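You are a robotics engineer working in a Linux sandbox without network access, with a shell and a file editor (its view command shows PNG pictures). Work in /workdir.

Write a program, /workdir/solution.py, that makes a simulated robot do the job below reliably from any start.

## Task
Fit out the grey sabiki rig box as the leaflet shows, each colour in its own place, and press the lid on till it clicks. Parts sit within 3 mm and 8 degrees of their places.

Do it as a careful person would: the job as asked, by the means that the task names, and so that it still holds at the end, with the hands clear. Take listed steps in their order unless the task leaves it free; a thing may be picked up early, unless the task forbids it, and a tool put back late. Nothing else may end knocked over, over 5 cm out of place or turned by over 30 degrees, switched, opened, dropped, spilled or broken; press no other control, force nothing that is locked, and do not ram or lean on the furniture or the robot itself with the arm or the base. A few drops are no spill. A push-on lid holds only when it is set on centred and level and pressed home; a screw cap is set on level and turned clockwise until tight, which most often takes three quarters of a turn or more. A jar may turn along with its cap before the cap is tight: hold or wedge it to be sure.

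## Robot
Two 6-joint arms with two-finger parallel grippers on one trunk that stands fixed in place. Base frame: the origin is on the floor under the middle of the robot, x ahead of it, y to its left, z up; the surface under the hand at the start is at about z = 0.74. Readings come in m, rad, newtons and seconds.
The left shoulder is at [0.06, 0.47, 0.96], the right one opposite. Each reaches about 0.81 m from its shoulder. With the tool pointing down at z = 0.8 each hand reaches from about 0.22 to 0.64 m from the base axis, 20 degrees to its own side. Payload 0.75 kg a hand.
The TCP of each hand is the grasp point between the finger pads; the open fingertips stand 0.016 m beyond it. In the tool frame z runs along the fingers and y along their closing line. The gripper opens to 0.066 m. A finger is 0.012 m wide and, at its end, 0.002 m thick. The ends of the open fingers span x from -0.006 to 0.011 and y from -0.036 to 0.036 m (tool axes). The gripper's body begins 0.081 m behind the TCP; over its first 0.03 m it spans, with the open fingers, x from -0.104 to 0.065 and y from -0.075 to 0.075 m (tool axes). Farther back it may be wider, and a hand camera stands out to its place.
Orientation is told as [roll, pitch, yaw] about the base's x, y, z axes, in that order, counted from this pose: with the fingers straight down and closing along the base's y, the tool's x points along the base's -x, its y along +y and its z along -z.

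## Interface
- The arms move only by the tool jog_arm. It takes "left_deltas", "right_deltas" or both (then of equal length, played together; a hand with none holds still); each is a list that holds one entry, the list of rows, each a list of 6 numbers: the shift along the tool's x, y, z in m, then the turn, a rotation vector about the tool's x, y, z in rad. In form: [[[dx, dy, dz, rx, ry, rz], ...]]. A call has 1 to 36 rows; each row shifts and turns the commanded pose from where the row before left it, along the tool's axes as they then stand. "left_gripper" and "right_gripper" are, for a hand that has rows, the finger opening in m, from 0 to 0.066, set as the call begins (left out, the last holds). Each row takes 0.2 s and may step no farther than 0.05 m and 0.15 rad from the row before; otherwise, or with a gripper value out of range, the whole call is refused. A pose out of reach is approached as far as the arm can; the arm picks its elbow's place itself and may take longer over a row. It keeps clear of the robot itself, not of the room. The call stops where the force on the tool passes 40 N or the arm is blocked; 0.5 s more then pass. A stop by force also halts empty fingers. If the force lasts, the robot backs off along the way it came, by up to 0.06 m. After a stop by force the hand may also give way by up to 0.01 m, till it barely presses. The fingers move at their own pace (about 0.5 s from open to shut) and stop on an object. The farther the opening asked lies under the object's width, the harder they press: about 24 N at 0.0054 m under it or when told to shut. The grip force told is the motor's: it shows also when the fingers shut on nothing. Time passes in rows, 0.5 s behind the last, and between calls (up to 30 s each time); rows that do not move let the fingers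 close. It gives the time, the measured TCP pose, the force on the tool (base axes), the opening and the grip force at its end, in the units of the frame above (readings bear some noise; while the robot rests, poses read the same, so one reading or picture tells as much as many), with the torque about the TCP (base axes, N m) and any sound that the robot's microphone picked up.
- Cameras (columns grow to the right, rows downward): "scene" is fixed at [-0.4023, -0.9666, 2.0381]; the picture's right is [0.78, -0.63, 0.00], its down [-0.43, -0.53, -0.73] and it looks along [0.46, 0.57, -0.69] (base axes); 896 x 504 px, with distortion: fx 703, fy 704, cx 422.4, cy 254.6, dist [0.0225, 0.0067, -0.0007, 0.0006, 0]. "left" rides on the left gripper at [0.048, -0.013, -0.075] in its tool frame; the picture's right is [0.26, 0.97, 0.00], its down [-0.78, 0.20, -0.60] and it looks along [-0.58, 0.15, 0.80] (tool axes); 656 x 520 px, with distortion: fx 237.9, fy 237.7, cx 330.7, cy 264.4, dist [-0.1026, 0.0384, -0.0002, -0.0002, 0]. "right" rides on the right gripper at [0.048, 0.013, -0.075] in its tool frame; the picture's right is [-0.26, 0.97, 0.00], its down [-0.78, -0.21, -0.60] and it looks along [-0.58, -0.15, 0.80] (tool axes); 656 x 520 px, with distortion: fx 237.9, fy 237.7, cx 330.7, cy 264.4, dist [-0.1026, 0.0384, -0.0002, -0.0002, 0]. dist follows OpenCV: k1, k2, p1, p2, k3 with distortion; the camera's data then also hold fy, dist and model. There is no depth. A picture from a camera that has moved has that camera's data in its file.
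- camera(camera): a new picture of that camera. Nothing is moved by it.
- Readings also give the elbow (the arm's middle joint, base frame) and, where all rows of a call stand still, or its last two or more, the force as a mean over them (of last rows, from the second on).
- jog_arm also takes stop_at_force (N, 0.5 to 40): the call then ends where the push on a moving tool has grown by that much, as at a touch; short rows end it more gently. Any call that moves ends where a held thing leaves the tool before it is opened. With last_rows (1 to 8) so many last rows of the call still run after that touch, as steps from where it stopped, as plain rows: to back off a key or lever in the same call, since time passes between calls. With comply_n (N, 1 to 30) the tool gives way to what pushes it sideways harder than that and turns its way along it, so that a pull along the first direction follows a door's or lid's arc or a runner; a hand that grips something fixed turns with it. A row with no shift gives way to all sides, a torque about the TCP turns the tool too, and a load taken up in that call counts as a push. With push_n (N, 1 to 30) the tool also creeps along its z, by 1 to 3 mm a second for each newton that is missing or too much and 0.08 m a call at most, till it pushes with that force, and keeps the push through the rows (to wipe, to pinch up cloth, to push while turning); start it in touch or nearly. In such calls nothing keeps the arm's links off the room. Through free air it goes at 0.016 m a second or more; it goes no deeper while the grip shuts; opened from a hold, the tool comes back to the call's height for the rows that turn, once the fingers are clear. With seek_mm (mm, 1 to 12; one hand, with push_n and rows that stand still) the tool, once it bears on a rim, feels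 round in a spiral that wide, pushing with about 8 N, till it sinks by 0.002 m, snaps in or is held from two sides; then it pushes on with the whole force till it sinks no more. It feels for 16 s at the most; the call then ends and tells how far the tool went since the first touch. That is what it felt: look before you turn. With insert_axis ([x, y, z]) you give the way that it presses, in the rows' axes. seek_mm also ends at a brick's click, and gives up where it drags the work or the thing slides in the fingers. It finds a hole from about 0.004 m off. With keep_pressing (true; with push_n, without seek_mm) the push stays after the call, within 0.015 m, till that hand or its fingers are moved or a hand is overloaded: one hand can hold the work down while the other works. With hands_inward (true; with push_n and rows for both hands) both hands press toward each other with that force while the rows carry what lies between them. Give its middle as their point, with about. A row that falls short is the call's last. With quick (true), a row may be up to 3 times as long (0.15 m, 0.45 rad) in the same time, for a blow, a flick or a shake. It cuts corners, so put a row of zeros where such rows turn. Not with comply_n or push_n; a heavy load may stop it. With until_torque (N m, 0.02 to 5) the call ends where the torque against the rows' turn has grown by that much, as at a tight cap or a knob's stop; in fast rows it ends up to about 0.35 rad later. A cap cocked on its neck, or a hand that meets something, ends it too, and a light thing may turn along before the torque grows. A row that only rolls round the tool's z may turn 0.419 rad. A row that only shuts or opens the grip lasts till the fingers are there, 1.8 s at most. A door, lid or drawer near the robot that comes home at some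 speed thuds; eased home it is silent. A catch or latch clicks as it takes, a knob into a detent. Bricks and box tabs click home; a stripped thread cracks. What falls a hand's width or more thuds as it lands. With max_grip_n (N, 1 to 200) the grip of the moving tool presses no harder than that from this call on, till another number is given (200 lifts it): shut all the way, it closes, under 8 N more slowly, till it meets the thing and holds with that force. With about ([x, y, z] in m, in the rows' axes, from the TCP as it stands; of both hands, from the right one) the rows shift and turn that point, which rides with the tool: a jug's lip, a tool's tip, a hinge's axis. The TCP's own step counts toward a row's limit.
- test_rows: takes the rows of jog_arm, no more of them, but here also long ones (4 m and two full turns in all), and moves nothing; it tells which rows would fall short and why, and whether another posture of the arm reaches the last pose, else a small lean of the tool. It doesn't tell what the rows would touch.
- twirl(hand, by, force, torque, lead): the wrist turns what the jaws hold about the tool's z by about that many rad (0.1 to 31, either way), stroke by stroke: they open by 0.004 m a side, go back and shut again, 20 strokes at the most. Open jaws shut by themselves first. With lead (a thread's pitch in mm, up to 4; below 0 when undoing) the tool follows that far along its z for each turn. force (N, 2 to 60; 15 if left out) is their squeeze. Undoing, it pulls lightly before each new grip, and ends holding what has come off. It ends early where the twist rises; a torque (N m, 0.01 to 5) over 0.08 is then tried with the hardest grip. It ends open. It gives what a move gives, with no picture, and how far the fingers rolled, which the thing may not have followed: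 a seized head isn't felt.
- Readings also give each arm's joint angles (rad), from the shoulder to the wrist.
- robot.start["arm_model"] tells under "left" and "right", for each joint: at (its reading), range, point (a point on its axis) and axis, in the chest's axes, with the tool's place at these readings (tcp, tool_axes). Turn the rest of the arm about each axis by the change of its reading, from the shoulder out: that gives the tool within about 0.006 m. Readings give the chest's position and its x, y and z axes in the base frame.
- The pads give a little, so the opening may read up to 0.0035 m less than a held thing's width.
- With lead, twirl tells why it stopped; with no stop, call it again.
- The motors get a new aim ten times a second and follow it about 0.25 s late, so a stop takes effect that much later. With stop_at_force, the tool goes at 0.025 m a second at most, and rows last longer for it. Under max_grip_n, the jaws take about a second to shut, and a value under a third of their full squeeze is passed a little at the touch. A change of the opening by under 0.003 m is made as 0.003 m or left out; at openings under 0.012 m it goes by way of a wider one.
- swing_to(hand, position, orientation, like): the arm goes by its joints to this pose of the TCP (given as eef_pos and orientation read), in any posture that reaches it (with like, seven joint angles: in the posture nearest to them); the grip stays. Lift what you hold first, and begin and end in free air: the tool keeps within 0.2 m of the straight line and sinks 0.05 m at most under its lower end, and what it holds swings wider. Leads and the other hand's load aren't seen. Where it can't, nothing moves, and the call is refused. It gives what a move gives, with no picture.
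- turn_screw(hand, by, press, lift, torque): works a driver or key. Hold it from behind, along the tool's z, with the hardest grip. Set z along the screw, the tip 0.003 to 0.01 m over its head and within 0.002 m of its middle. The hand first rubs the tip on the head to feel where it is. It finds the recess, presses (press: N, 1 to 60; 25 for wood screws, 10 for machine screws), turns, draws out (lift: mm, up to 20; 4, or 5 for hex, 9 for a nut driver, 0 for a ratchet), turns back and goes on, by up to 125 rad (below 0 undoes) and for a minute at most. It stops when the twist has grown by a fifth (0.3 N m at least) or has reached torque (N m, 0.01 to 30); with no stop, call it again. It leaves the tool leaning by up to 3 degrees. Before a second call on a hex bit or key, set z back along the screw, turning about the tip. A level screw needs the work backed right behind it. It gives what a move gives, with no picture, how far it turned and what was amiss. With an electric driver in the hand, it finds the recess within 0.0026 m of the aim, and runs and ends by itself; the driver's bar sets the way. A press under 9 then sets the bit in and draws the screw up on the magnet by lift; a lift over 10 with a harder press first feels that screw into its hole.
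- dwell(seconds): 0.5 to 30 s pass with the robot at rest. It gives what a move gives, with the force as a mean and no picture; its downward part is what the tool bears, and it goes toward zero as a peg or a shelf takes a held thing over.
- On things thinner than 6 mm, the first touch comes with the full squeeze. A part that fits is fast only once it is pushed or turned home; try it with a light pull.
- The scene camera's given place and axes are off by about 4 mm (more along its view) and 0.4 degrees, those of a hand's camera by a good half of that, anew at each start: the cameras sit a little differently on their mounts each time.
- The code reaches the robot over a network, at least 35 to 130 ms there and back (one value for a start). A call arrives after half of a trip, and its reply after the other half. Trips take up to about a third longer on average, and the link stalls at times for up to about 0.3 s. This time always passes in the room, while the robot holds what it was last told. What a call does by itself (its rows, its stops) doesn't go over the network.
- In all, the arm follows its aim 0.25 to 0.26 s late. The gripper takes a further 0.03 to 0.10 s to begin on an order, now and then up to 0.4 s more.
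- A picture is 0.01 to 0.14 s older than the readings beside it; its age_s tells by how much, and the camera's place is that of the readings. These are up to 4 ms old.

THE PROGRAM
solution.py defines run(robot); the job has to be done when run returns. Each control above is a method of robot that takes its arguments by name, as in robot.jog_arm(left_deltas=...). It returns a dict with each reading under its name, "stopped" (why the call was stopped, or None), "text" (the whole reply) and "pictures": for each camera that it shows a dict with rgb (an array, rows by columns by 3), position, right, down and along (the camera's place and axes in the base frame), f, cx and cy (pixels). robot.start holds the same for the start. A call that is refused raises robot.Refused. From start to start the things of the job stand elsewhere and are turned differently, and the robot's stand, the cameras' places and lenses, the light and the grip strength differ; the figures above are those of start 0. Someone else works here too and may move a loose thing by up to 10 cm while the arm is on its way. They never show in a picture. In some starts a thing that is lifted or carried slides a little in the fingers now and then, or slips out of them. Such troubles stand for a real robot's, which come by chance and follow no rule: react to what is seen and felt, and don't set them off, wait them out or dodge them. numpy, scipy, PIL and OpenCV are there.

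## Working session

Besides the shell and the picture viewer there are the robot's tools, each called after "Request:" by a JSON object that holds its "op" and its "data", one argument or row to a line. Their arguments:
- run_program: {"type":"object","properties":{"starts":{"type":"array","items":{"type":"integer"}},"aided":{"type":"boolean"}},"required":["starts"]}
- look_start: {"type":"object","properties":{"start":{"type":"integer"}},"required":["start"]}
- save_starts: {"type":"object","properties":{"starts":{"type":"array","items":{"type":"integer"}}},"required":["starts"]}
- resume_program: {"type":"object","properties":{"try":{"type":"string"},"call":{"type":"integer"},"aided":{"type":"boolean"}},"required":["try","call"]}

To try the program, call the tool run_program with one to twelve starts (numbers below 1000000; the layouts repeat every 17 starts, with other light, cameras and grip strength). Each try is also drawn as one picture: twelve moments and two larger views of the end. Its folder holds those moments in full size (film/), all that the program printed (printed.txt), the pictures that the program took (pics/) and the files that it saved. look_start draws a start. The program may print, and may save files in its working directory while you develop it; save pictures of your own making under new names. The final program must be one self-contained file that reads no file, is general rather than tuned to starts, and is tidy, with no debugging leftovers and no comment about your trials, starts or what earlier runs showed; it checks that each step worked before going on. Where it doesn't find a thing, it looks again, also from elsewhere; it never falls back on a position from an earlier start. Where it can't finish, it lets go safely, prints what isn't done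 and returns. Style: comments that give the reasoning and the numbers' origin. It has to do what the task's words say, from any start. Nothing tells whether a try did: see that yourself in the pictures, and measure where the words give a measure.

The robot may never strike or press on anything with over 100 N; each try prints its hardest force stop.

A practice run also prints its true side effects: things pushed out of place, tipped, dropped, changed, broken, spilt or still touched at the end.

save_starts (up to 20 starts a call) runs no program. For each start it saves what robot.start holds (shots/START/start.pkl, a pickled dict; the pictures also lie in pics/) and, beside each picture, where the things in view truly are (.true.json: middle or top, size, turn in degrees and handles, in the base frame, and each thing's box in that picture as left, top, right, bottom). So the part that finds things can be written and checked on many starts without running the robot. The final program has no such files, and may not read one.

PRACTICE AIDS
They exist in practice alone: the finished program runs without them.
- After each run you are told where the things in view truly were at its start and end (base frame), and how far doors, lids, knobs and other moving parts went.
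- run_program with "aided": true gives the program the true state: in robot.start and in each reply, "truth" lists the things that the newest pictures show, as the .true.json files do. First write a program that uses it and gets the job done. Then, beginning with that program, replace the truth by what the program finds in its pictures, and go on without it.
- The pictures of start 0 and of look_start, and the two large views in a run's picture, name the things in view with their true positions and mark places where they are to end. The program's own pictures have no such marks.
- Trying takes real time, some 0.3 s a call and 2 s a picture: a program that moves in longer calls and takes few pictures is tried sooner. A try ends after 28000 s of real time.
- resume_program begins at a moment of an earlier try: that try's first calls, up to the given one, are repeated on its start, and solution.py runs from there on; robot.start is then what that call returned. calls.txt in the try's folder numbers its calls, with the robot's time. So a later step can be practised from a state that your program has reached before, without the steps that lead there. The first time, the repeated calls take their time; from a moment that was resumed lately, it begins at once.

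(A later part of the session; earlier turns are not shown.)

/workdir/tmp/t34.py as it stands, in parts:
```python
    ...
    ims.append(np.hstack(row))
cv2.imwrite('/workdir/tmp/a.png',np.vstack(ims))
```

```bash
cd /workdir && cat src/30_kit.py; cat src/40_parts.py
```

```text
# ------------------------------------------------------------------ the kit
# Kit axes: the origin lies on the board under the middle of the box, y runs along the box
# to the robot's left, z is up. Sizes were measured in close pictures of the kit; colours
# are those of a level face in plain light, and only their ratios count.

BACKGROUND, TABLE, BOARD = (150, 140, 130), (122, 137, 112), (218, 172, 118)
GREY, WOOD, BRASS, WHITE = (98, 96, 93), (165, 114, 70), (215, 175, 95), (240, 235, 225)

TABLE_Z, FLOOR_Z, SHOULDER_Z, LIP_Z = -18, 4, 18, 24
BAY_X, DIVIDER_X, WINDER_X = -31.5, -11, 18.75      # the three rows, front to back, as in the leaflet's top view
SLOT_YS = range(90, -91, -30)
GROOVE_YS, RING_YS = (6, -71), (-16, -49)

# Where the board's holders keep the parts that are not loose.
STAND_X, STAND_YS = -15, range(151, 356, 34)
STRIP_X, STRIP_YS = -155, {8: 270, 7: 190, 6: 310, 5: 230}      # by the sinker's radius
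CLIP_X, CLIP_YS = -140, (-20, -65)
RAIL_X, RAIL_Y = 80, -250


def kit_shape():
    """The table, the board with its holders, and the empty box."""
    solids = [block((-245, 500), (-900, 700), (-40, TABLE_Z), TABLE, drawn=False),
              block((-194.6, 104.4), (-379.3, 379.3), (TABLE_Z, 0), BOARD),
              block((-47, 47), (-108, 108), (0, FLOOR_Z), (62, 60, 58), drawn=False),
              block((STAND_X - 25, STAND_X + 25), (151, 355), (0, 0.1), (55, 42, 28), drawn=False),
              block((STRIP_X - 14.2, STRIP_X + 14.2), (170, 330), (0, 12), WOOD, shade=0.55)]
    solids += [spot(r + 1.3, (STRIP_X, y), 12, (50, 35, 25)) for r, y in STRIP_YS.items()]
    for y in RING_YS:
        solids += [lathe([(14.2, FLOOR_Z), (14.2, 14.5)], GREY, (BAY_X, y), shade=0.25),
                   spot(11.9, (BAY_X, y), 14.5, (45, 45, 44))]

    def add(colour, xs, ys, zs):
        solids.append(block(xs, ys, zs, colour, shade=0.35 if colour == GREY else 0.5))

    for s in (-1, 1):
        def band(middle, near, far):
            return middle + s * near, middle + s * far

        for x, y, zs in ((53.5, 114.5, (0, SHOULDER_Z)), (50, 111, (SHOULDER_Z, LIP_Z))):
            add(GREY, band(0, 47, x), (-y, y), zs)
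            add(GREY, (-x, x), band(0, 108, y), zs)
        add(GREY, (-47, -16), band(0, 105, 108), (FLOOR_Z, 16))
        add(GREY, band(DIVIDER_X, 2.9, 4.9), (-108, 108), (FLOOR_Z, 10))
        for y in SLOT_YS:
            add(GREY, (-6, 47), band(y, 8.9, 11), (FLOOR_Z, 20))
        for y in GROOVE_YS:
            add(GREY, (-47, -16), band(y, 2.9, 4.9), (FLOOR_Z, 16))
        add(WOOD, band(0, 54.4, 65.9), (-25, 25), (0, 9))
        add(WOOD, (-25, 25), band(0, 115.5, 127), (0, 9))
        for e in (-1, 1):
            add(GREY, band(DIVIDER_X, 2.9, 4.9), (e * 104, e * 108), (FLOOR_Z, LIP_Z))
            solids += [spot(3, (s * 60.1, e * 16), 9, BRASS), spot(3, (e * 16, s * 121.2), 9, BRASS)]
            add(WOOD, band(RAIL_X, 2.2, 8), (RAIL_Y + e * 65, RAIL_Y + e * 95), (0, 12))
        add(WOOD, band(STAND_X, 25.4, 33.1), (137.2, 369.4), (0, 13.8))
        for y in STAND_YS:
            add(WOOD, (STAND_X - 25.4, STAND_X + 25.4), band(y, 9.4, 13.2), (0, 14))
        for y in CLIP_YS:
            add(WOOD, (CLIP_X - 17, CLIP_X + 17), band(y, 1.8, 8), (0, 12))
    return Shape(solids)


# ------------------------------------------------------------------ the parts
# A part's own axes have their origin in its middle and lie along the kit's once it is in place.

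PAD = np.array([3.8, 0, 11])        # tool axes: the middle of a fingertip's last 10 mm
FULL_GRIP = 200


def spins(axis, count):
    result = np.tile(np.eye(4), (count, 1, 1))
    result[:, :3, :3] = Rotation.from_rotvec(np.outer(np.arange(count) * 2 * np.pi / count, axis)).as_matrix()
    return result


def products(first, second):
    return (first[:, None] @ second).reshape(-1, 4, 4)


def step(x=0, y=0, z=0, about_x=0, about_y=0):
    return np.array([x, y, z, about_x * DEG, about_y * DEG, 0])


# How firmly a part's footing fixes it: standard deviations of its lean (degrees) and its height (mm).
LEVEL, SLOTTED, PERCHED = (0.3, 0.1), (2, 0.15), (4, 1.5)


class Berth:
    """A pose to set a part down in, the heights of the rims that it has to pass, and the way there as steps from that pose.

    The first step is in free air; on the later ones the part may touch walls.
    While it passes the rims, the wrist wags it by so many degrees.
    """

    def __init__(self, where, rims=(), way=None, wag=0):
        self.pose, self.rims, self.wag = where, rims, wag
        self.depth = max(rims, default=0)
        self.way = way or [step(z=z) for z in (self.depth + 2.5, self.depth - 4.5) if z > 1.5] + [step(z=-0.5)]

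    def at(self, where):
        return Berth(where, self.rims, self.way, self.wag)

    def ceiling(self, height):
        """How high a part that was sent to this height may stay by friction and still have passed the rims above."""
        if not self.rims:
            return 8        # on the bare board, a part that stops early just sits lower in the fingers
        rim = min([rim for rim in self.rims if rim > height] + [6] * int(height < 0))      # at the end, the box's lowest rib
        return max(0.8 * rim, rim - 1.3)


class Part(Body):
    """One thing of the kit: its shape, how it can be held and lie, and where it belongs."""

    loose = True

    def __init__(self, name, solids, berth, holds, turns=(), axis=None, homes=(), squeeze=FULL_GRIP, spare=0):
        super().__init__(Shape(solids), None)
        self.name, self.berth, self.axis, self.homes = name, berth, axis, list(homes)
        self.colour = solids[0].colour
        # What to look for it by: each key is a colour (None for holes) and the corners of the patches that have it.
        self.keys = [(self.colour, [np.vstack([solid.corners[::len(solid.corners) // 16 or 1] for solid in solids
                                               if (solid.colour == self.colour).all()])])]
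        self.squeeze = squeeze          # N
        self.spare = spare              # mm it may be let fall when the fingers have no room at the very bottom
        self.relays = list(homes)       # where it can wait upright for another grip
        self.host = None                # the part that it sits in
        self.least_score = 0.3          # the share of its edges that has to show
        self.tolerance = (2.7, 7)       # the task's 3 mm and 8 degrees, less what the camera may be off
        self.snaps = False              # whether it clicks home
        self.labels = []                # what tells its sides apart: a face's pose and its picture, 2 px a millimetre
        self.half = np.abs(self.shape.corners).max(0)
        self.tallest = min(self.half.max() / 1.2, 30)       # how high its middle can be with it other than upright
        self.footing = SLOTTED
        self.last = np.eye(4)           # where it was when it got lost
        self.tried = None               # the arm and the tool's pose of the latest grip on it
        self.grudges = []               # those of the grips that came to nothing
        self.mirages = []               # spots where it seemed to be but could not be taken
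        self.ambiguous = False          # whether a close look still has to tell which way it lies

        # Twins are the turns that leave the part looking the same.
        flips = np.eye(4)[None]
        for flip in turns:
            flips = products(flips, spins(flip, 2))
        self.twins = flips if axis is None else products(flips, spins(axis, 24))
        self.fine_twins = flips if axis is None else products(flips, spins(axis, 360))

        # A hold is a pad point, a closing line, a width and a cost; the hand may come from any side of it.
        grips = []
        for point, closing, _, _ in holds:
            first = pose(axes=np.c_[np.cross(Z, closing), closing, -Z] if closing[2] == 0 else np.c_[Y, Z, X])
            grips.append(pose(point) @ products(spins(closing, 48) @ first, spins(Z, 2)) @ pose(-PAD))
        self.grips = np.concatenate(grips)
        self.widths, self.grip_costs = np.repeat([hold[2:] for hold in holds], 96, axis=0).T

    @property
    def place(self):
        return self.berth.pose if self.host is None else self.host.pose @ self.berth.pose

    def lose(self, mirage=False):
        if self.pose is not None:
            self.mirages += [self.pose[:3, 3]] * mirage
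            self.last, self.pose = self.pose, None

    def twin_nearest(self, target, where):
        twins = target @ self.fine_twins
        return twins[np.einsum("nij,ij->n", twins[:, :3, :3], where[:3, :3]).argmax()]

    def error(self, where, target):
        """Distance (mm) and angle (degrees) from a target."""
        off = difference(where, self.twin_nearest(target, where))
        return np.linalg.norm(off[:3]), np.linalg.norm(off[3:]) / DEG

    def distinct(self, poses):
        """The poses, less those that are twins of an earlier one."""
        found, twins = [], np.zeros((1, 9))
        for where in poses:
            if (twins @ where[:3, :3].ravel()).max() < 2.99:        # the trace of a turn by 6 degrees
                found.append(where)
                twins = np.vstack([twins, (where @ self.fine_twins)[:, :3, :3].reshape(-1, 9)])
        return found

    def righted(self, where):
        """The twin of a pose that has the same side up as one of the rests, so that their grips agree."""
        twins, ups = where @ self.fine_twins, np.array([rest[2, :3] for rest in self.rests])
        kept = np.einsum("nii->n", self.fine_twins)
        return twins[((twins[:, 2, :3] @ ups.T).max(1) + 1e-4 * kept).argmax()]

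    def look_alikes(self, where):
        """The poses on the same footing that fill the same space to 2 mm, this one first; none stands on its head."""
        cube = Rotation.create_group("O").as_matrix()
        others = [where @ pose(axes=axes) for axes in cube if np.abs(np.abs(axes) @ self.half - self.half).max() < 2]
        others = self.distinct([where] + [self.righted(other) for other in others if other[2, 2] > -0.5])
        return [raised(other, (np.abs(other[2, :3]) - np.abs(where[2, :3])) @ self.half) for other in others]

    def rests(self):
        """The poses in which it can lie on a level top at the origin, twins left out."""
        found = []
        for vector in (0 * X, X, -X, Y, -Y, 2 * X):
            lying = turn(vector * np.pi / 2)
            up = lying[2, :3]
            footprint = np.sort(self.half[np.abs(up) < 0.5])
            height = -(self.shape.corners @ up).min()
            steady = footprint[0] > 0.2 * height and (height <= self.tallest or up[2] > 0.5)
            if steady and not any((self.twins[:, :3, :3] @ up @ other[2, :3]).max() > 0.99 for other in found):
                found.append(raised(lying, height))
        return found


def plate(half, colour):
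    return block(*[(-h, h) for h in half], colour)


def level(degrees):
    return np.array([np.cos(degrees * DEG), np.sin(degrees * DEG), 0])


def in_front_row(y, half_height, room):
    """A berth between the front wall and the rail, for a part that has this much room each way along x.

    The wall stands 20 mm over the floor, the ribs across 12 mm and the rail 6 mm. So the part passes one rim
    at a time, keeping off the wall and the corners at first, and is then leant on the wall to pass the rail.
    """
    clear, lean, inward = 1.5, 2 * room - 3.2, -y / 120
    return Berth(pose((BAY_X, y, FLOOR_Z + half_height)), (20, 12, 6),
                 [step(clear, inward, 22.5), step(clear, inward, 15.5), step(lean, 0, 7), step(lean, 0, -0.5)])


HOLES = {8: -31.5, 7: -9.5, 6: 12.5, 5: 34.5}       # the rack's holes along its length, by the sinker's radius
HOLE_DEPTH = 22


def make_rack():
    solids = [plate((14.9, 45.9, 15), (230, 194, 141))]
    solids += [spot(r + 0.9, (0, y), 15, (80, 63, 43)) for r, y in HOLES.items()]
    holds = [((0, y, z), X, 29.8, cost + abs(y) / 60) for y in (0, -15, 15) for z, cost in ((10.5, 0), (0, 0.5), (12.5, 4))]
    holds += [((x, y, 0), Z, 30, 0.5 + abs(x) / 4) for x in (0, -12.5, 12.5) for y in (-20.5, 23.5)]     # between the holes
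    rack = Part("sinker rack", solids, in_front_row(58, 15, 0.6), holds, spare=4)
    rack.least_score = 0.5
    rack.tallest = 46       # too long to be held by its ends, it gets off its side only by way of standing on one
    # Its wood is hardly told from the board's, but its holes are.
    rack.keys.insert(0, (None, [hole.corners[24::2] for hole in solids[1:]]))
    across, along = np.mgrid[-11:11:0.5, -43:43:0.5]
    wood = np.all([np.hypot(across, along - y) > r for r, y in HOLES.items()], 0)
    rack.labels = [(pose(15 * Z, np.c_[Y, -X, Z]), wood.astype(np.float32))]
    return rack


def make_sinker(radius, rack):
    solids = [lathe([(radius, -21.5), (radius, 12.5), (radius / 2, 16.5)], (105, 98, 95))]
    holds = [((0, 0, z), level(a), 2 * radius, cost) for a in range(0, 180, 15) for z, cost in ((8.5, 0), (0, 0.5))]
    holds.append(((0, 0, 0), Z, 43, 1.5))       # end to end, with its eye
    berth = Berth(pose((0, HOLES[radius], 15 - HOLE_DEPTH + 21.5)), [HOLE_DEPTH])
    sinker = Part(f"{2 * radius} mm sinker", solids, berth, holds, axis=Z, spare=4,
                  homes=[Berth(pose((STRIP_X, STRIP_YS[radius], 3 + 21.5)), [9])])
    sinker.host = rack
    return sinker


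def make_long_divider():
    # Its length leaves 0.6 mm at each end. So it goes in tipped: the low end first, with room to spare,
    # and the other follows while the first is kept against its wall. An end that comes down beside its slot
    # only pivots the plate in the fingers and is not felt, so both ends are wagged by 2 mm to find their slots.
    # The wagging hand sinks some 3 mm below its command, so the shift toward the wall starts that much higher.
    way = [step(y=y, z=z, about_x=-2.8) for y, z in ((-0.9, 28), (-0.9, 22.5), (2.2, 19.5), (2.2, 10))]
    # Tipped like that, the ends pass the 20 mm wall while the middle is 5 mm higher and 5 mm lower.
    berth = Berth(pose((DIVIDER_X, 0, FLOOR_Z + 16)), (25, 15), way + [step(y=0.5, z=2), step(z=-0.5)], wag=1.1)
    holds = [((0, y, 9), X, 3, abs(y) / 90 + (y / 75) ** 2) for y in range(-90, 91, 15)]
    return Part("long divider", [plate((1.5, 107.4, 16), WHITE)], berth, holds, turns=(Z, X),
                homes=[Berth(pose((RAIL_X, RAIL_Y, 16)), [12])])


def make_short_divider(groove_y, clip_y):
    holds = [((0, 0, 12.5), Y, 3, 0), ((0, 0, 12.5), X, 29.8, 2)]
    return Part("short divider", [plate((14.9, 1.5, 17), WHITE)], in_front_row(groove_y, 17, 0.6), holds, turns=(Z, X),
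                homes=[Berth(pose((CLIP_X, clip_y, 17)), [12])], spare=3)


# The word on the carton, 36 x 13 mm. It reads from the bottom up, and nothing else tells the top from the bottom.
SNAPS = (" ####  ## ###   ####  ######  #### ",
         "## ### ######   ####  ## ### ## ###",
         "####   ######  ###### ###### ####  ",
         "  #### ######  ###### #####    ####",
         "## ### ## ###  ###### ###    ## ###",
         " ####  ## ### ### ### ###     #### ")


def make_carton():
    holds = [((0, 0, z), closing, width, cost) for closing, width in ((X, 28.4), (Y, 26.5))
             for z, cost in ((16.5, 0), (0, 0.3))] + [((0, 0, 0), Z, 48, 1)]
    carton = Part("snap carton", [plate((14.4, 13.4, 24), (135, 85, 60))], in_front_row(-90.5, 24, 1.3),
                  holds, turns=(Z,), squeeze=8)
    word = cv2.resize((np.array([list(row) for row in SNAPS]) == "#").astype(np.float32), (72, 26))
    carton.labels = [(pose(14.4 * side * X, np.c_[Z, -side * Y, side * X]), word) for side in (-1, 1)]
    return carton


def make_tube(name, colour, y):
    solids = [lathe([(10.75, -23.2), (10.75, 12.5)], colour), lathe([(11.35, 12.5), (11.35, 23.2)], colour)]
    holds = [((0, 0, z), level(a), width, cost) for a in range(0, 180, 15)
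             for z, width, cost in ((18, 22.2, 0), (0, 21, 0.3), (7, 21, 0.6), (-9, 21, 0.6))] + [((0, 0, 0), Z, 46.4, 1)]
    return Part(f"{name} bead tube", solids, Berth(pose((BAY_X, y, FLOOR_Z + 23.2)), [10.5]), holds, axis=Z, squeeze=15)


WINDERS = {"red": (172, 48, 42), "orange": (228, 112, 43), "yellow": (232, 182, 45), "green": (65, 115, 60),
           "teal": (46, 108, 100), "blue": (56, 82, 130), "purple": (118, 74, 138)}     # in the leaflet's order


def make_winder(name, slot_y):
    """A winder's own z is its axis, which lies along the box."""
    on_edge = rotation(X * np.pi / 2)
    solids = [lathe([(26.5, 2.2 * s), (26.5, 7.5 * s)], WINDERS[name], facets=48) for s in (-1, 1)]
    solids += [lathe([(25.9, -2.2), (25.9, 2.2)], (185, 180, 160)), lathe([(10.2, -7.55), (10.2, 7.55)], (215, 200, 180))]
    slots = {y: Berth(pose((WINDER_X, y, FLOOR_Z + 26.5), on_edge), [16]) for y in SLOT_YS}
    holds = [(17 * level(a), Z, 15, 0) for a in range(0, 360, 30)]
    holds += [((0, 0, 0), level(a), 53, 1) for a in range(0, 180, 15)]
    winder = Part(f"{name} winder", solids, slots[slot_y], holds, turns=(X,), axis=Z,
                  homes=[Berth(pose((STAND_X, y, 26.2), on_edge), [14]) for y in STAND_YS])
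    winder.relays += slots.values()
    return winder


def make_lid():
    solids = [block((-7, 7), (-39.4, 39.4), (23, 39), (95, 90, 88)), plate((53.4, 114.2, 23), (190, 165, 140))]
    holds = [((0, y, 32), X, 14, abs(y) / 40) for y in range(-30, 31, 10)]
    loose = SHOULDER_Z + 1      # where its rim rests till it is pressed home
    rims = LIP_Z - loose, (LIP_Z - loose) / 2       # with just one end on the lip, its middle is half as high
    lid = Part("lid", solids, Berth(pose((0, 0, loose + 23)), rims), holds, turns=(Z,))
    lid.snaps = True
    lid.tolerance = (2, 2)      # with one side on the lip it leans by 2.7 degrees or more
    return lid


def leaflet_steps():
    """The parts, in the groups and the order of the leaflet's steps 2 to 8."""
    rack = make_rack()
    return [[rack],
            [make_sinker(radius, rack) for radius in HOLES],
            [make_long_divider()],
            [make_short_divider(*ys) for ys in zip(GROOVE_YS, CLIP_YS)],
            [make_carton(), make_tube("pink", (240, 130, 155), RING_YS[1]), make_tube("green", (132, 195, 73), RING_YS[0])],
            # The far slots first: their winders change hands in a middle slot, which has to be free for that.
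            [make_winder(*pair) for pair in zip(WINDERS, SLOT_YS)][::-1],
            [make_lid()]]


# The leaflet: an A3 card that leans back by 29.5 degrees, with its lower edge at the origin.
EASEL = Shape([Solid([[(x + dx, y, z) for dx, y in ((0, -210), (0, 210), (3, 210), (3, -210))]
                      for x, z in ((0, 0), (149, 263))], (250, 240, 225))])
```

```bash
cd /workdir && cat > tmp/v1.py <<'E'
import cv2,sys,glob,numpy as np
# v1.py folder n,n,n scale x0,y0,x1,y1 cols
d=sys.argv[1];sc=float(sys.argv[3]);c=list(map(int,sys.argv[4].split(',')));cols=int(sys.argv[5]);ims=[]
for n in sys.argv[2].split(','):
    f=glob.glob(f'runs/{d}/pics/{int(n):03d}_*.png')[0];im=cv2.imread(f)[c[1]:c[3],c[0]:c[2]]
    im=(cv2.resize(im/255,None,fx=sc,fy=sc,interpolation=cv2.INTER_CUBIC).clip(0,1)**.75*255).astype(np.uint8);cv2.putText(im,n,(5,18),0,.6,(0,255,255),1);ims.append(im)
while len(ims)%cols: ims.append(0*ims[0])
cv2.imwrite('tmp/a.png',np.vstack([np.hstack(ims[i:i+cols]) for i in range(0,len(ims),cols)]))
E
python3 tmp/v1.py 031_start230 447,449,452,454,459,461 1.3 130,20,530,320 3; cp tmp/a.png tmp/b.png; python3 tmp/v1.py 031_start224 047,050,054,057,059,064 1.3 130,20,530,320 3
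```

```text
(no output)
```

View /workdir/tmp/b.png

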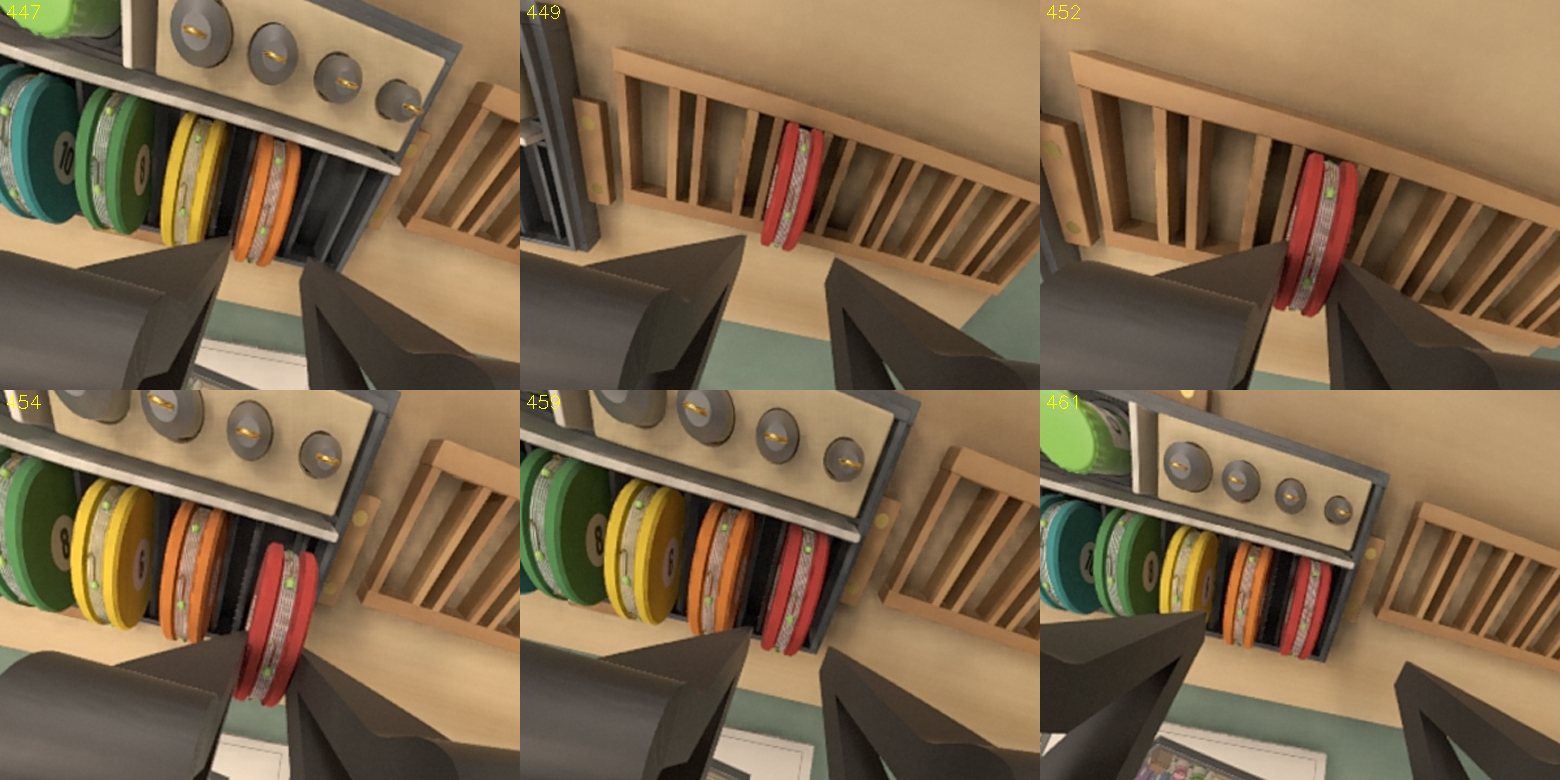

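View /workdir/tmp/a.png

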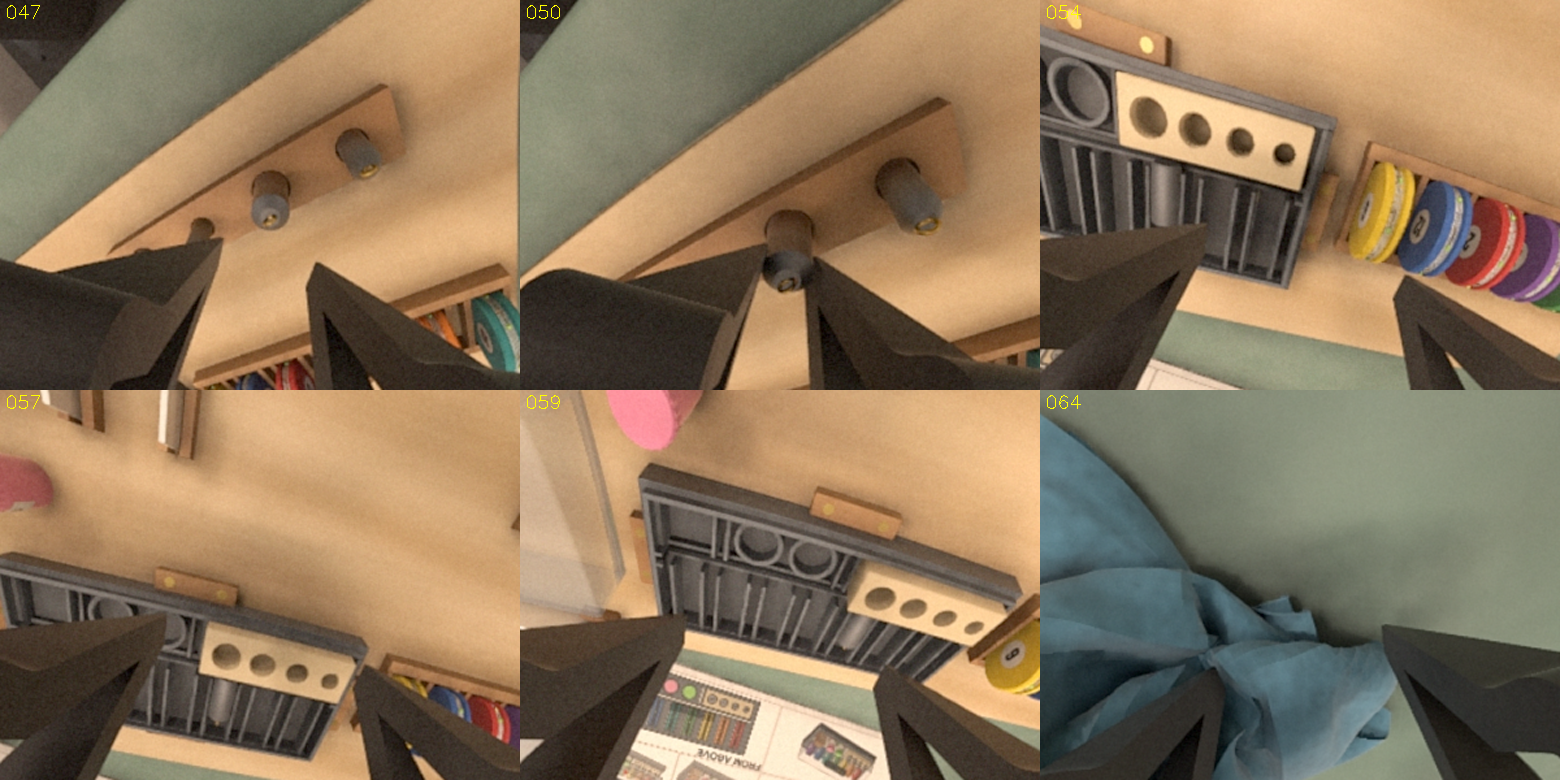

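```bash
cd /workdir && cat src/60_plan.py
```

```text
# ------------------------------------------------------------------ room for the hand

class Terrain:
    """The height of whatever stands on the table, on a grid of 1 mm in kit axes."""

    CORNER, SIZE = np.array([-320, -600]), (720, 1200)

    def __init__(self, bodies, base=None):
        self.heights = np.full(self.SIZE, TABLE_Z, np.float32) if base is None else base.heights.copy()
        self._grown = {}
        for body in bodies:
            for solid in body.shape.solids:
                self._add(solid, body.pose)

    def _add(self, solid, where):
        corners = carry(where, solid.corners)[:, :2] - self.CORNER
        low, high = np.array([np.floor(corners.min(0)), np.ceil(corners.max(0) + 1)]).clip(0, self.SIZE).astype(int)
        x, y = np.ogrid[low[0]:high[0], low[1]:high[1]]
        normals = solid.normals @ where[:3, :3].T
        offsets = solid.offsets + normals @ where[:3, 3] - normals[:, :2] @ self.CORNER
        top, bottom = np.full((x.size, y.size), np.inf), np.full((x.size, y.size), -np.inf)
        for (a, b, c), offset in zip(normals, offsets):
            # Steep faces are pushed out by a third of a cell, so that thin plates leave no gaps.
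            limit = (offset + 0.3 * np.hypot(a, b) - a * x - b * y) / (c if abs(c) > 1e-6 else 1e-6)
            top, bottom = (top, np.maximum(bottom, limit)) if c < -1e-6 else (np.minimum(top, limit), bottom)
        patch = self.heights[low[0]:high[0], low[1]:high[1]]
        patch[:] = np.where(top > bottom, np.maximum(patch, top), patch)

    def grown(self, margin):
        if margin not in self._grown:
            offsets = np.arange(-int(margin), int(margin) + 1)
            disc = (np.hypot(*np.meshgrid(offsets, offsets)) <= margin).astype(np.uint8)
            self._grown[margin] = cv2.dilate(self.heights, disc)
        return self._grown[margin]

    def under(self, points, margin):
        """The greatest height within the margin of each point."""
        cells = np.rint(points[..., :2] - self.CORNER).astype(np.int32)
        return self.grown(margin)[cells[..., 0].clip(0, self.SIZE[0] - 1), cells[..., 1].clip(0, self.SIZE[1] - 1)]

    def room(self, poses, points, margin):
        """For each pose, how far the points that it carries stay above the terrain."""
        poses = poses.astype(np.float32)
        placed = points.astype(np.float32) @ np.swapaxes(poses[:, :3, :3], 1, 2) + poses[:, None, :3, 3]
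        return (placed[..., 2] - self.under(placed, margin)).min(1)

    def free_spots(self):
        """The four roomiest spots on the bare board, each with its distance from anything else."""
        bare = cv2.distanceTransform((np.abs(self.heights) < 0.5).astype(np.uint8), cv2.DIST_L2, 5)
        for _ in range(4):
            cell = np.unravel_index(bare.argmax(), bare.shape)
            yield np.r_[cell + self.CORNER, 0], bare[cell]
            cv2.circle(bare, (int(cell[1]), int(cell[0])), 80, 0, -1)


def finger_points(opening, width):
    """Points on both fingers when open, and on their tips when shut on this width."""
    points = []
    for back in (0, 2.5, 5, 8, 12, 17, 23, 30, 38, 47, 57, 68):
        xs = np.linspace(-1.2 - 0.36 * back, 8.8 + 0.2 * back + 6 * (back > 55), 4 + int(back > 10) + int(back > 25))
        points += [(x, opening / 2 + 1.1 + 0.43 * back, 15.7 - back) for x in xs]
        points += [(x, width / 2 + 0.1 * back + 0.5, 15.7 - back) for x in xs[[0, -1]]]
    return np.vstack([points, np.multiply(points, [1, -1, 1])])


def body_points():
    """Points on the gripper's body, within the robot's data and as the scene camera shows it.

    The fingers' rail is wide but shallow; the camera stands out in front and a narrow housing behind.
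    """
    points = [(x, y, z) for x, z in ((-32, -111), (-32, -81), (-16, -81), (0, -81), (16, -81), (32, -81), (32, -111))
              for y in np.linspace(-75, 75, 11)]
    points += [(x, y, z) for x, z in ((42, -74), (58, -66), (68, -76), (68, -95)) for y in np.linspace(-28, 28, 5)]
    points += [(x, y, z) for x, z in ((-62, -110), (-76, -104), (-90, -98), (-104, -92), (-110, -104), (-116, -118))
               for y in np.linspace(-24, 24, 4)]
    points += [(60 * np.cos(a), 60 * np.sin(a), z) for a in np.arange(12) * np.pi / 6 for z in (-150, -200, -240)]
    return np.array(points)


BODY_POINTS = body_points()
DECK_X, DECK_Z = 185, 855       # base frame: by test_rows, the robot keeps its hands out of the space before and under these

# From roomy to tight: the gap at each side of the part, the gap around the fingers, and a cost.
FITS = ((7, 5, 0), (5, 3.5, 0.1), (3.5, 2.5, 0.3), (2.5, 1.5, 0.7), (2, 0.9, 1.5))
SNUG = (0.5, 0, 1.6)    # enough to let go: the neighbours that the fingers then nudge all have a millimetre of play
TRAVEL_Z = 72       # above all that stands on the board; the lid's handle is the highest at 62


def opening_for(width, gap):
    return min(width + 2 * gap, WIDE_OPEN)


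def posture_cost(arm, tools):
    q = arm.calibration.joints(tools)
    low, high = arm.links.limits
    spare = np.minimum(q - low, high - q).min(1)
    # Near a straight elbow or wrist, small moves of the hand need large ones of the joints.
    cost = 4 * (0.9 - q[:, 2]).clip(0) ** 2 + 4 * (0.6 - q[:, 4]).clip(0) ** 2 + 0.02 * np.abs(q[:, 5])
    cost += 100 * (0.15 - spare).clip(0) ** 2 + 40 * (0.65 - q[:, 2]).clip(0) ** 2
    in_base = arm.links.forward(q)
    x, z = (in_base[:, axis, :3] @ BODY_POINTS.T + in_base[:, axis, 3:] for axis in (0, 2))
    on_deck = ((x < DECK_X) & (z < DECK_Z)).any(1)
    return np.where((spare > 0.02) & (q[:, 2] > 0.45) & (q[:, 4] > 0.3) & ~on_deck, cost, np.inf)


def rate(arm, terrain, tools, width, spare=0):
    """The cost of having the hand at each of these poses around a part, and the opening to use there."""
    cost = posture_cost(arm, tools) + 0.5 * (np.arccos(-tools[:, 2, 2].clip(-1, 1)) / (45 * DEG)) ** 2
    cost += 1.5 * (tools[:, 2, :3] @ arm.mount[:3, 2] + 0.75).clip(0) ** 2      # a camera that looks down sees best
    opening = np.zeros(len(tools))
    rows = np.flatnonzero(np.isfinite(cost))
    # The body should keep 9 mm off everything; it may come nearer only where nothing else will do.
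    wide, narrow = (terrain.room(tools[rows], BODY_POINTS, margin) for margin in (9, 4))
    cost[rows] += np.where(wide > 3, (1 - wide / 20).clip(0) ** 2, np.where(narrow > 0, 6, np.inf))
    cost[rows[np.isinf(posture_cost(arm, pose(40 * Z) @ tools[rows]))]] = np.inf        # the way down from above
    rows = np.flatnonzero(np.isfinite(cost))
    for gap, margin, price in FITS + (SNUG,) * bool(spare):
        lifted = raised(np.eye(4), spare) @ tools[rows]
        fits = terrain.room(lifted, finger_points(opening_for(width, gap), width), margin) > 0.8
        cost[rows[fits]] += price
        opening[rows[fits]] = opening_for(width, gap)
        rows = rows[~fits]
    cost[rows] = np.inf
    return cost, opening


def rate_grips(arm, terrain, part, poses, spare=0):
    """The cost of each of the part's grips (columns) at each of its poses (rows)."""
    cost = np.full((len(poses), len(part.grips)), np.inf)
    ups = poses[:, 2, :3]
    # The hand comes straight down, so the fingers have to close about level, and it leans 60 degrees at most.
    fair = (ups @ part.grips[:, :3, 2].T < -0.49) & (np.abs(ups @ part.grips[:, :3, 1].T) < 0.3) & clear_grips(part)
    for width in np.unique(part.widths):
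        rows, columns = np.nonzero(fair & (part.widths == width))
        if len(rows):
            tools = poses[rows] @ part.grips[columns]
            # Twins give the same tool poses many times over; a hash of the rounded pose lets each be rated once.
            rounded = np.rint(tools[:, :3].reshape(-1, 12) * np.tile([200, 200, 200, 5], 3) + 0.123)
            _, firsts, copies = np.unique(rounded @ np.sqrt(np.arange(2, 14) + 0.37), return_index=True, return_inverse=True)
            cost[rows, columns] = rate(arm, terrain, tools[firsts], width, spare)[0][copies] + part.grip_costs[columns] / 2
    return cost


@functools.cache
def clear_grips(part):
    """Which grips keep the gripper's body 4 mm off the part itself."""
    points = BODY_POINTS @ np.swapaxes(part.grips[:, :3, :3], 1, 2) + part.grips[:, None, :3, 3]
    low, high = part.shape.corners.min(0) - 4, part.shape.corners.max(0) + 4
    near = ((points > low) & (points < high)).all(-1)
    inside = np.zeros_like(near)
    for solid in part.shape.solids:
        inside[near] |= (points[near] @ solid.normals.T - solid.offsets < 4).all(-1)
    return ~inside.any(1)


class Route:
    """The cheapest way of a part to its place: with one grip, or set down and taken anew up to twice."""

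    REGRIP = 2.0

    def __init__(self, part, arms, terrain):
        self.part, self.arms, self.terrain = part, arms, terrain
        self.berths = [part.berth.at(where) for where in part.place @ part.twins]
        # A part from a holder keeps the bearing that it has there, which is the leaflet's.
        self.to_go = np.where(np.arange(len(self.berths)) > 0, 0.4 * bool(part.homes), 0.0)
        self.finals = len(self.berths)
        self.placing = self._rate(self.berths, part.spare)
        self.widened = False        # whether stops on the way have been taken into account
        self.short = 0              # mm by which the fingers may fall short of the picked grip

    def _rate(self, berths, spare):
        poses = np.array([berth.pose for berth in berths])
        return np.array([rate_grips(arm, self.terrain, self.part, poses, spare) for arm in self.arms])

    def _add_stops(self):
        part, stops = self.part, []
        for berth in part.relays:
            if self.terrain.under(berth.pose[:3, 3], 0) < berth.pose[2, 3] - 8:     # no other part sits there
                stops += [berth.at(where) for where in berth.pose @ part.twins]
        if not part.relays or part.host is not None:
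            for spot_at, room in self.terrain.free_spots():
                stops += [Berth(pose(spot_at) @ spin @ rest) for rest in part.rests for spin in spins(Z, 24)
                          if np.linalg.norm((rest[:3, :3] @ part.half)[:2]) + 5 < room]
        self.widened = True
        if not stops:
            return
        costs = self._rate(stops, self.short)
        self.berths[self.finals:] = stops
        self.placing = np.concatenate([self.placing[:, :self.finals], costs], 1)
        self.to_go = np.r_[self.to_go[:self.finals], np.full(len(stops), np.inf)]
        for _ in range(2):
            self.to_go[self.finals:] = self.REGRIP + (costs + self._onward()[:, None]).min((0, 2))

    def _onward(self):
        """For each arm and grip, the cost of all that follows the pick."""
        return (self.placing + self.to_go[:, None]).min(1)

    def pick(self, working, favoured=None):
        """The arm and the number of the grip to take the part with from where it is now, or None."""
        bias = np.zeros((len(self.arms), len(self.part.grips)))
        bias += [[0.15 * (arm is not working)] for arm in self.arms]
        for arm, tool in self.part.grudges:
            alike = np.einsum("nij,ij->n", (self.part.pose @ self.part.grips)[:, :3, :3], tool[:3, :3]) > 2.8    # 26 degrees
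            bias[self.arms.index(arm)] += 0.4 * alike
        if favoured is not None:
            bias[self.arms.index(favoured[0]), favoured[1]] -= 0.5
        # Where nothing else will do, the fingertips may come to rest on something a little short of the grip.
        for self.short in (0, 3):
            cost = self._rate([Berth(self.part.pose)], self.short)[:, 0] + bias
            if (cost + self._onward()).min() > self.REGRIP + 0.5:
                self._add_stops()
            total = cost + self._onward()
            if np.isfinite(total.min()):
                arm, grip = np.unravel_index(total.argmin(), total.shape)
                return self.arms[arm], grip
        return None

    def rule_out(self, berth):
        """Give up a berth, with its twins, for the present grip."""
        if not self.widened:
            self._add_stops()
        self.to_go[[np.allclose(other.pose[:3, 3], berth.pose[:3, 3]) for other in self.berths]] = np.inf

    def berth_for(self, arm):
        """The berth to bring the part to as it sits in the hand, and whether that is its place; or None."""
        tools = np.array([berth.pose for berth in self.berths]) @ inverse(arm.load.pose)
        total = self.to_go.copy()
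        for rows, spare in ((slice(self.finals), self.part.spare), (slice(self.finals, None), self.short)):
            total[rows] += rate(arm, self.terrain, tools[rows], arm.load.width, spare)[0]
        total[(tools[:, 2, 2] > -0.45) | (np.abs(tools[:, 2, 1]) > 0.3)] = np.inf
        if np.isfinite(total.min()):
            return self.berths[total.argmin()], total.argmin() < self.finals
        if not self.widened:
            self._add_stops()
            return self.berth_for(arm)
        return None
```

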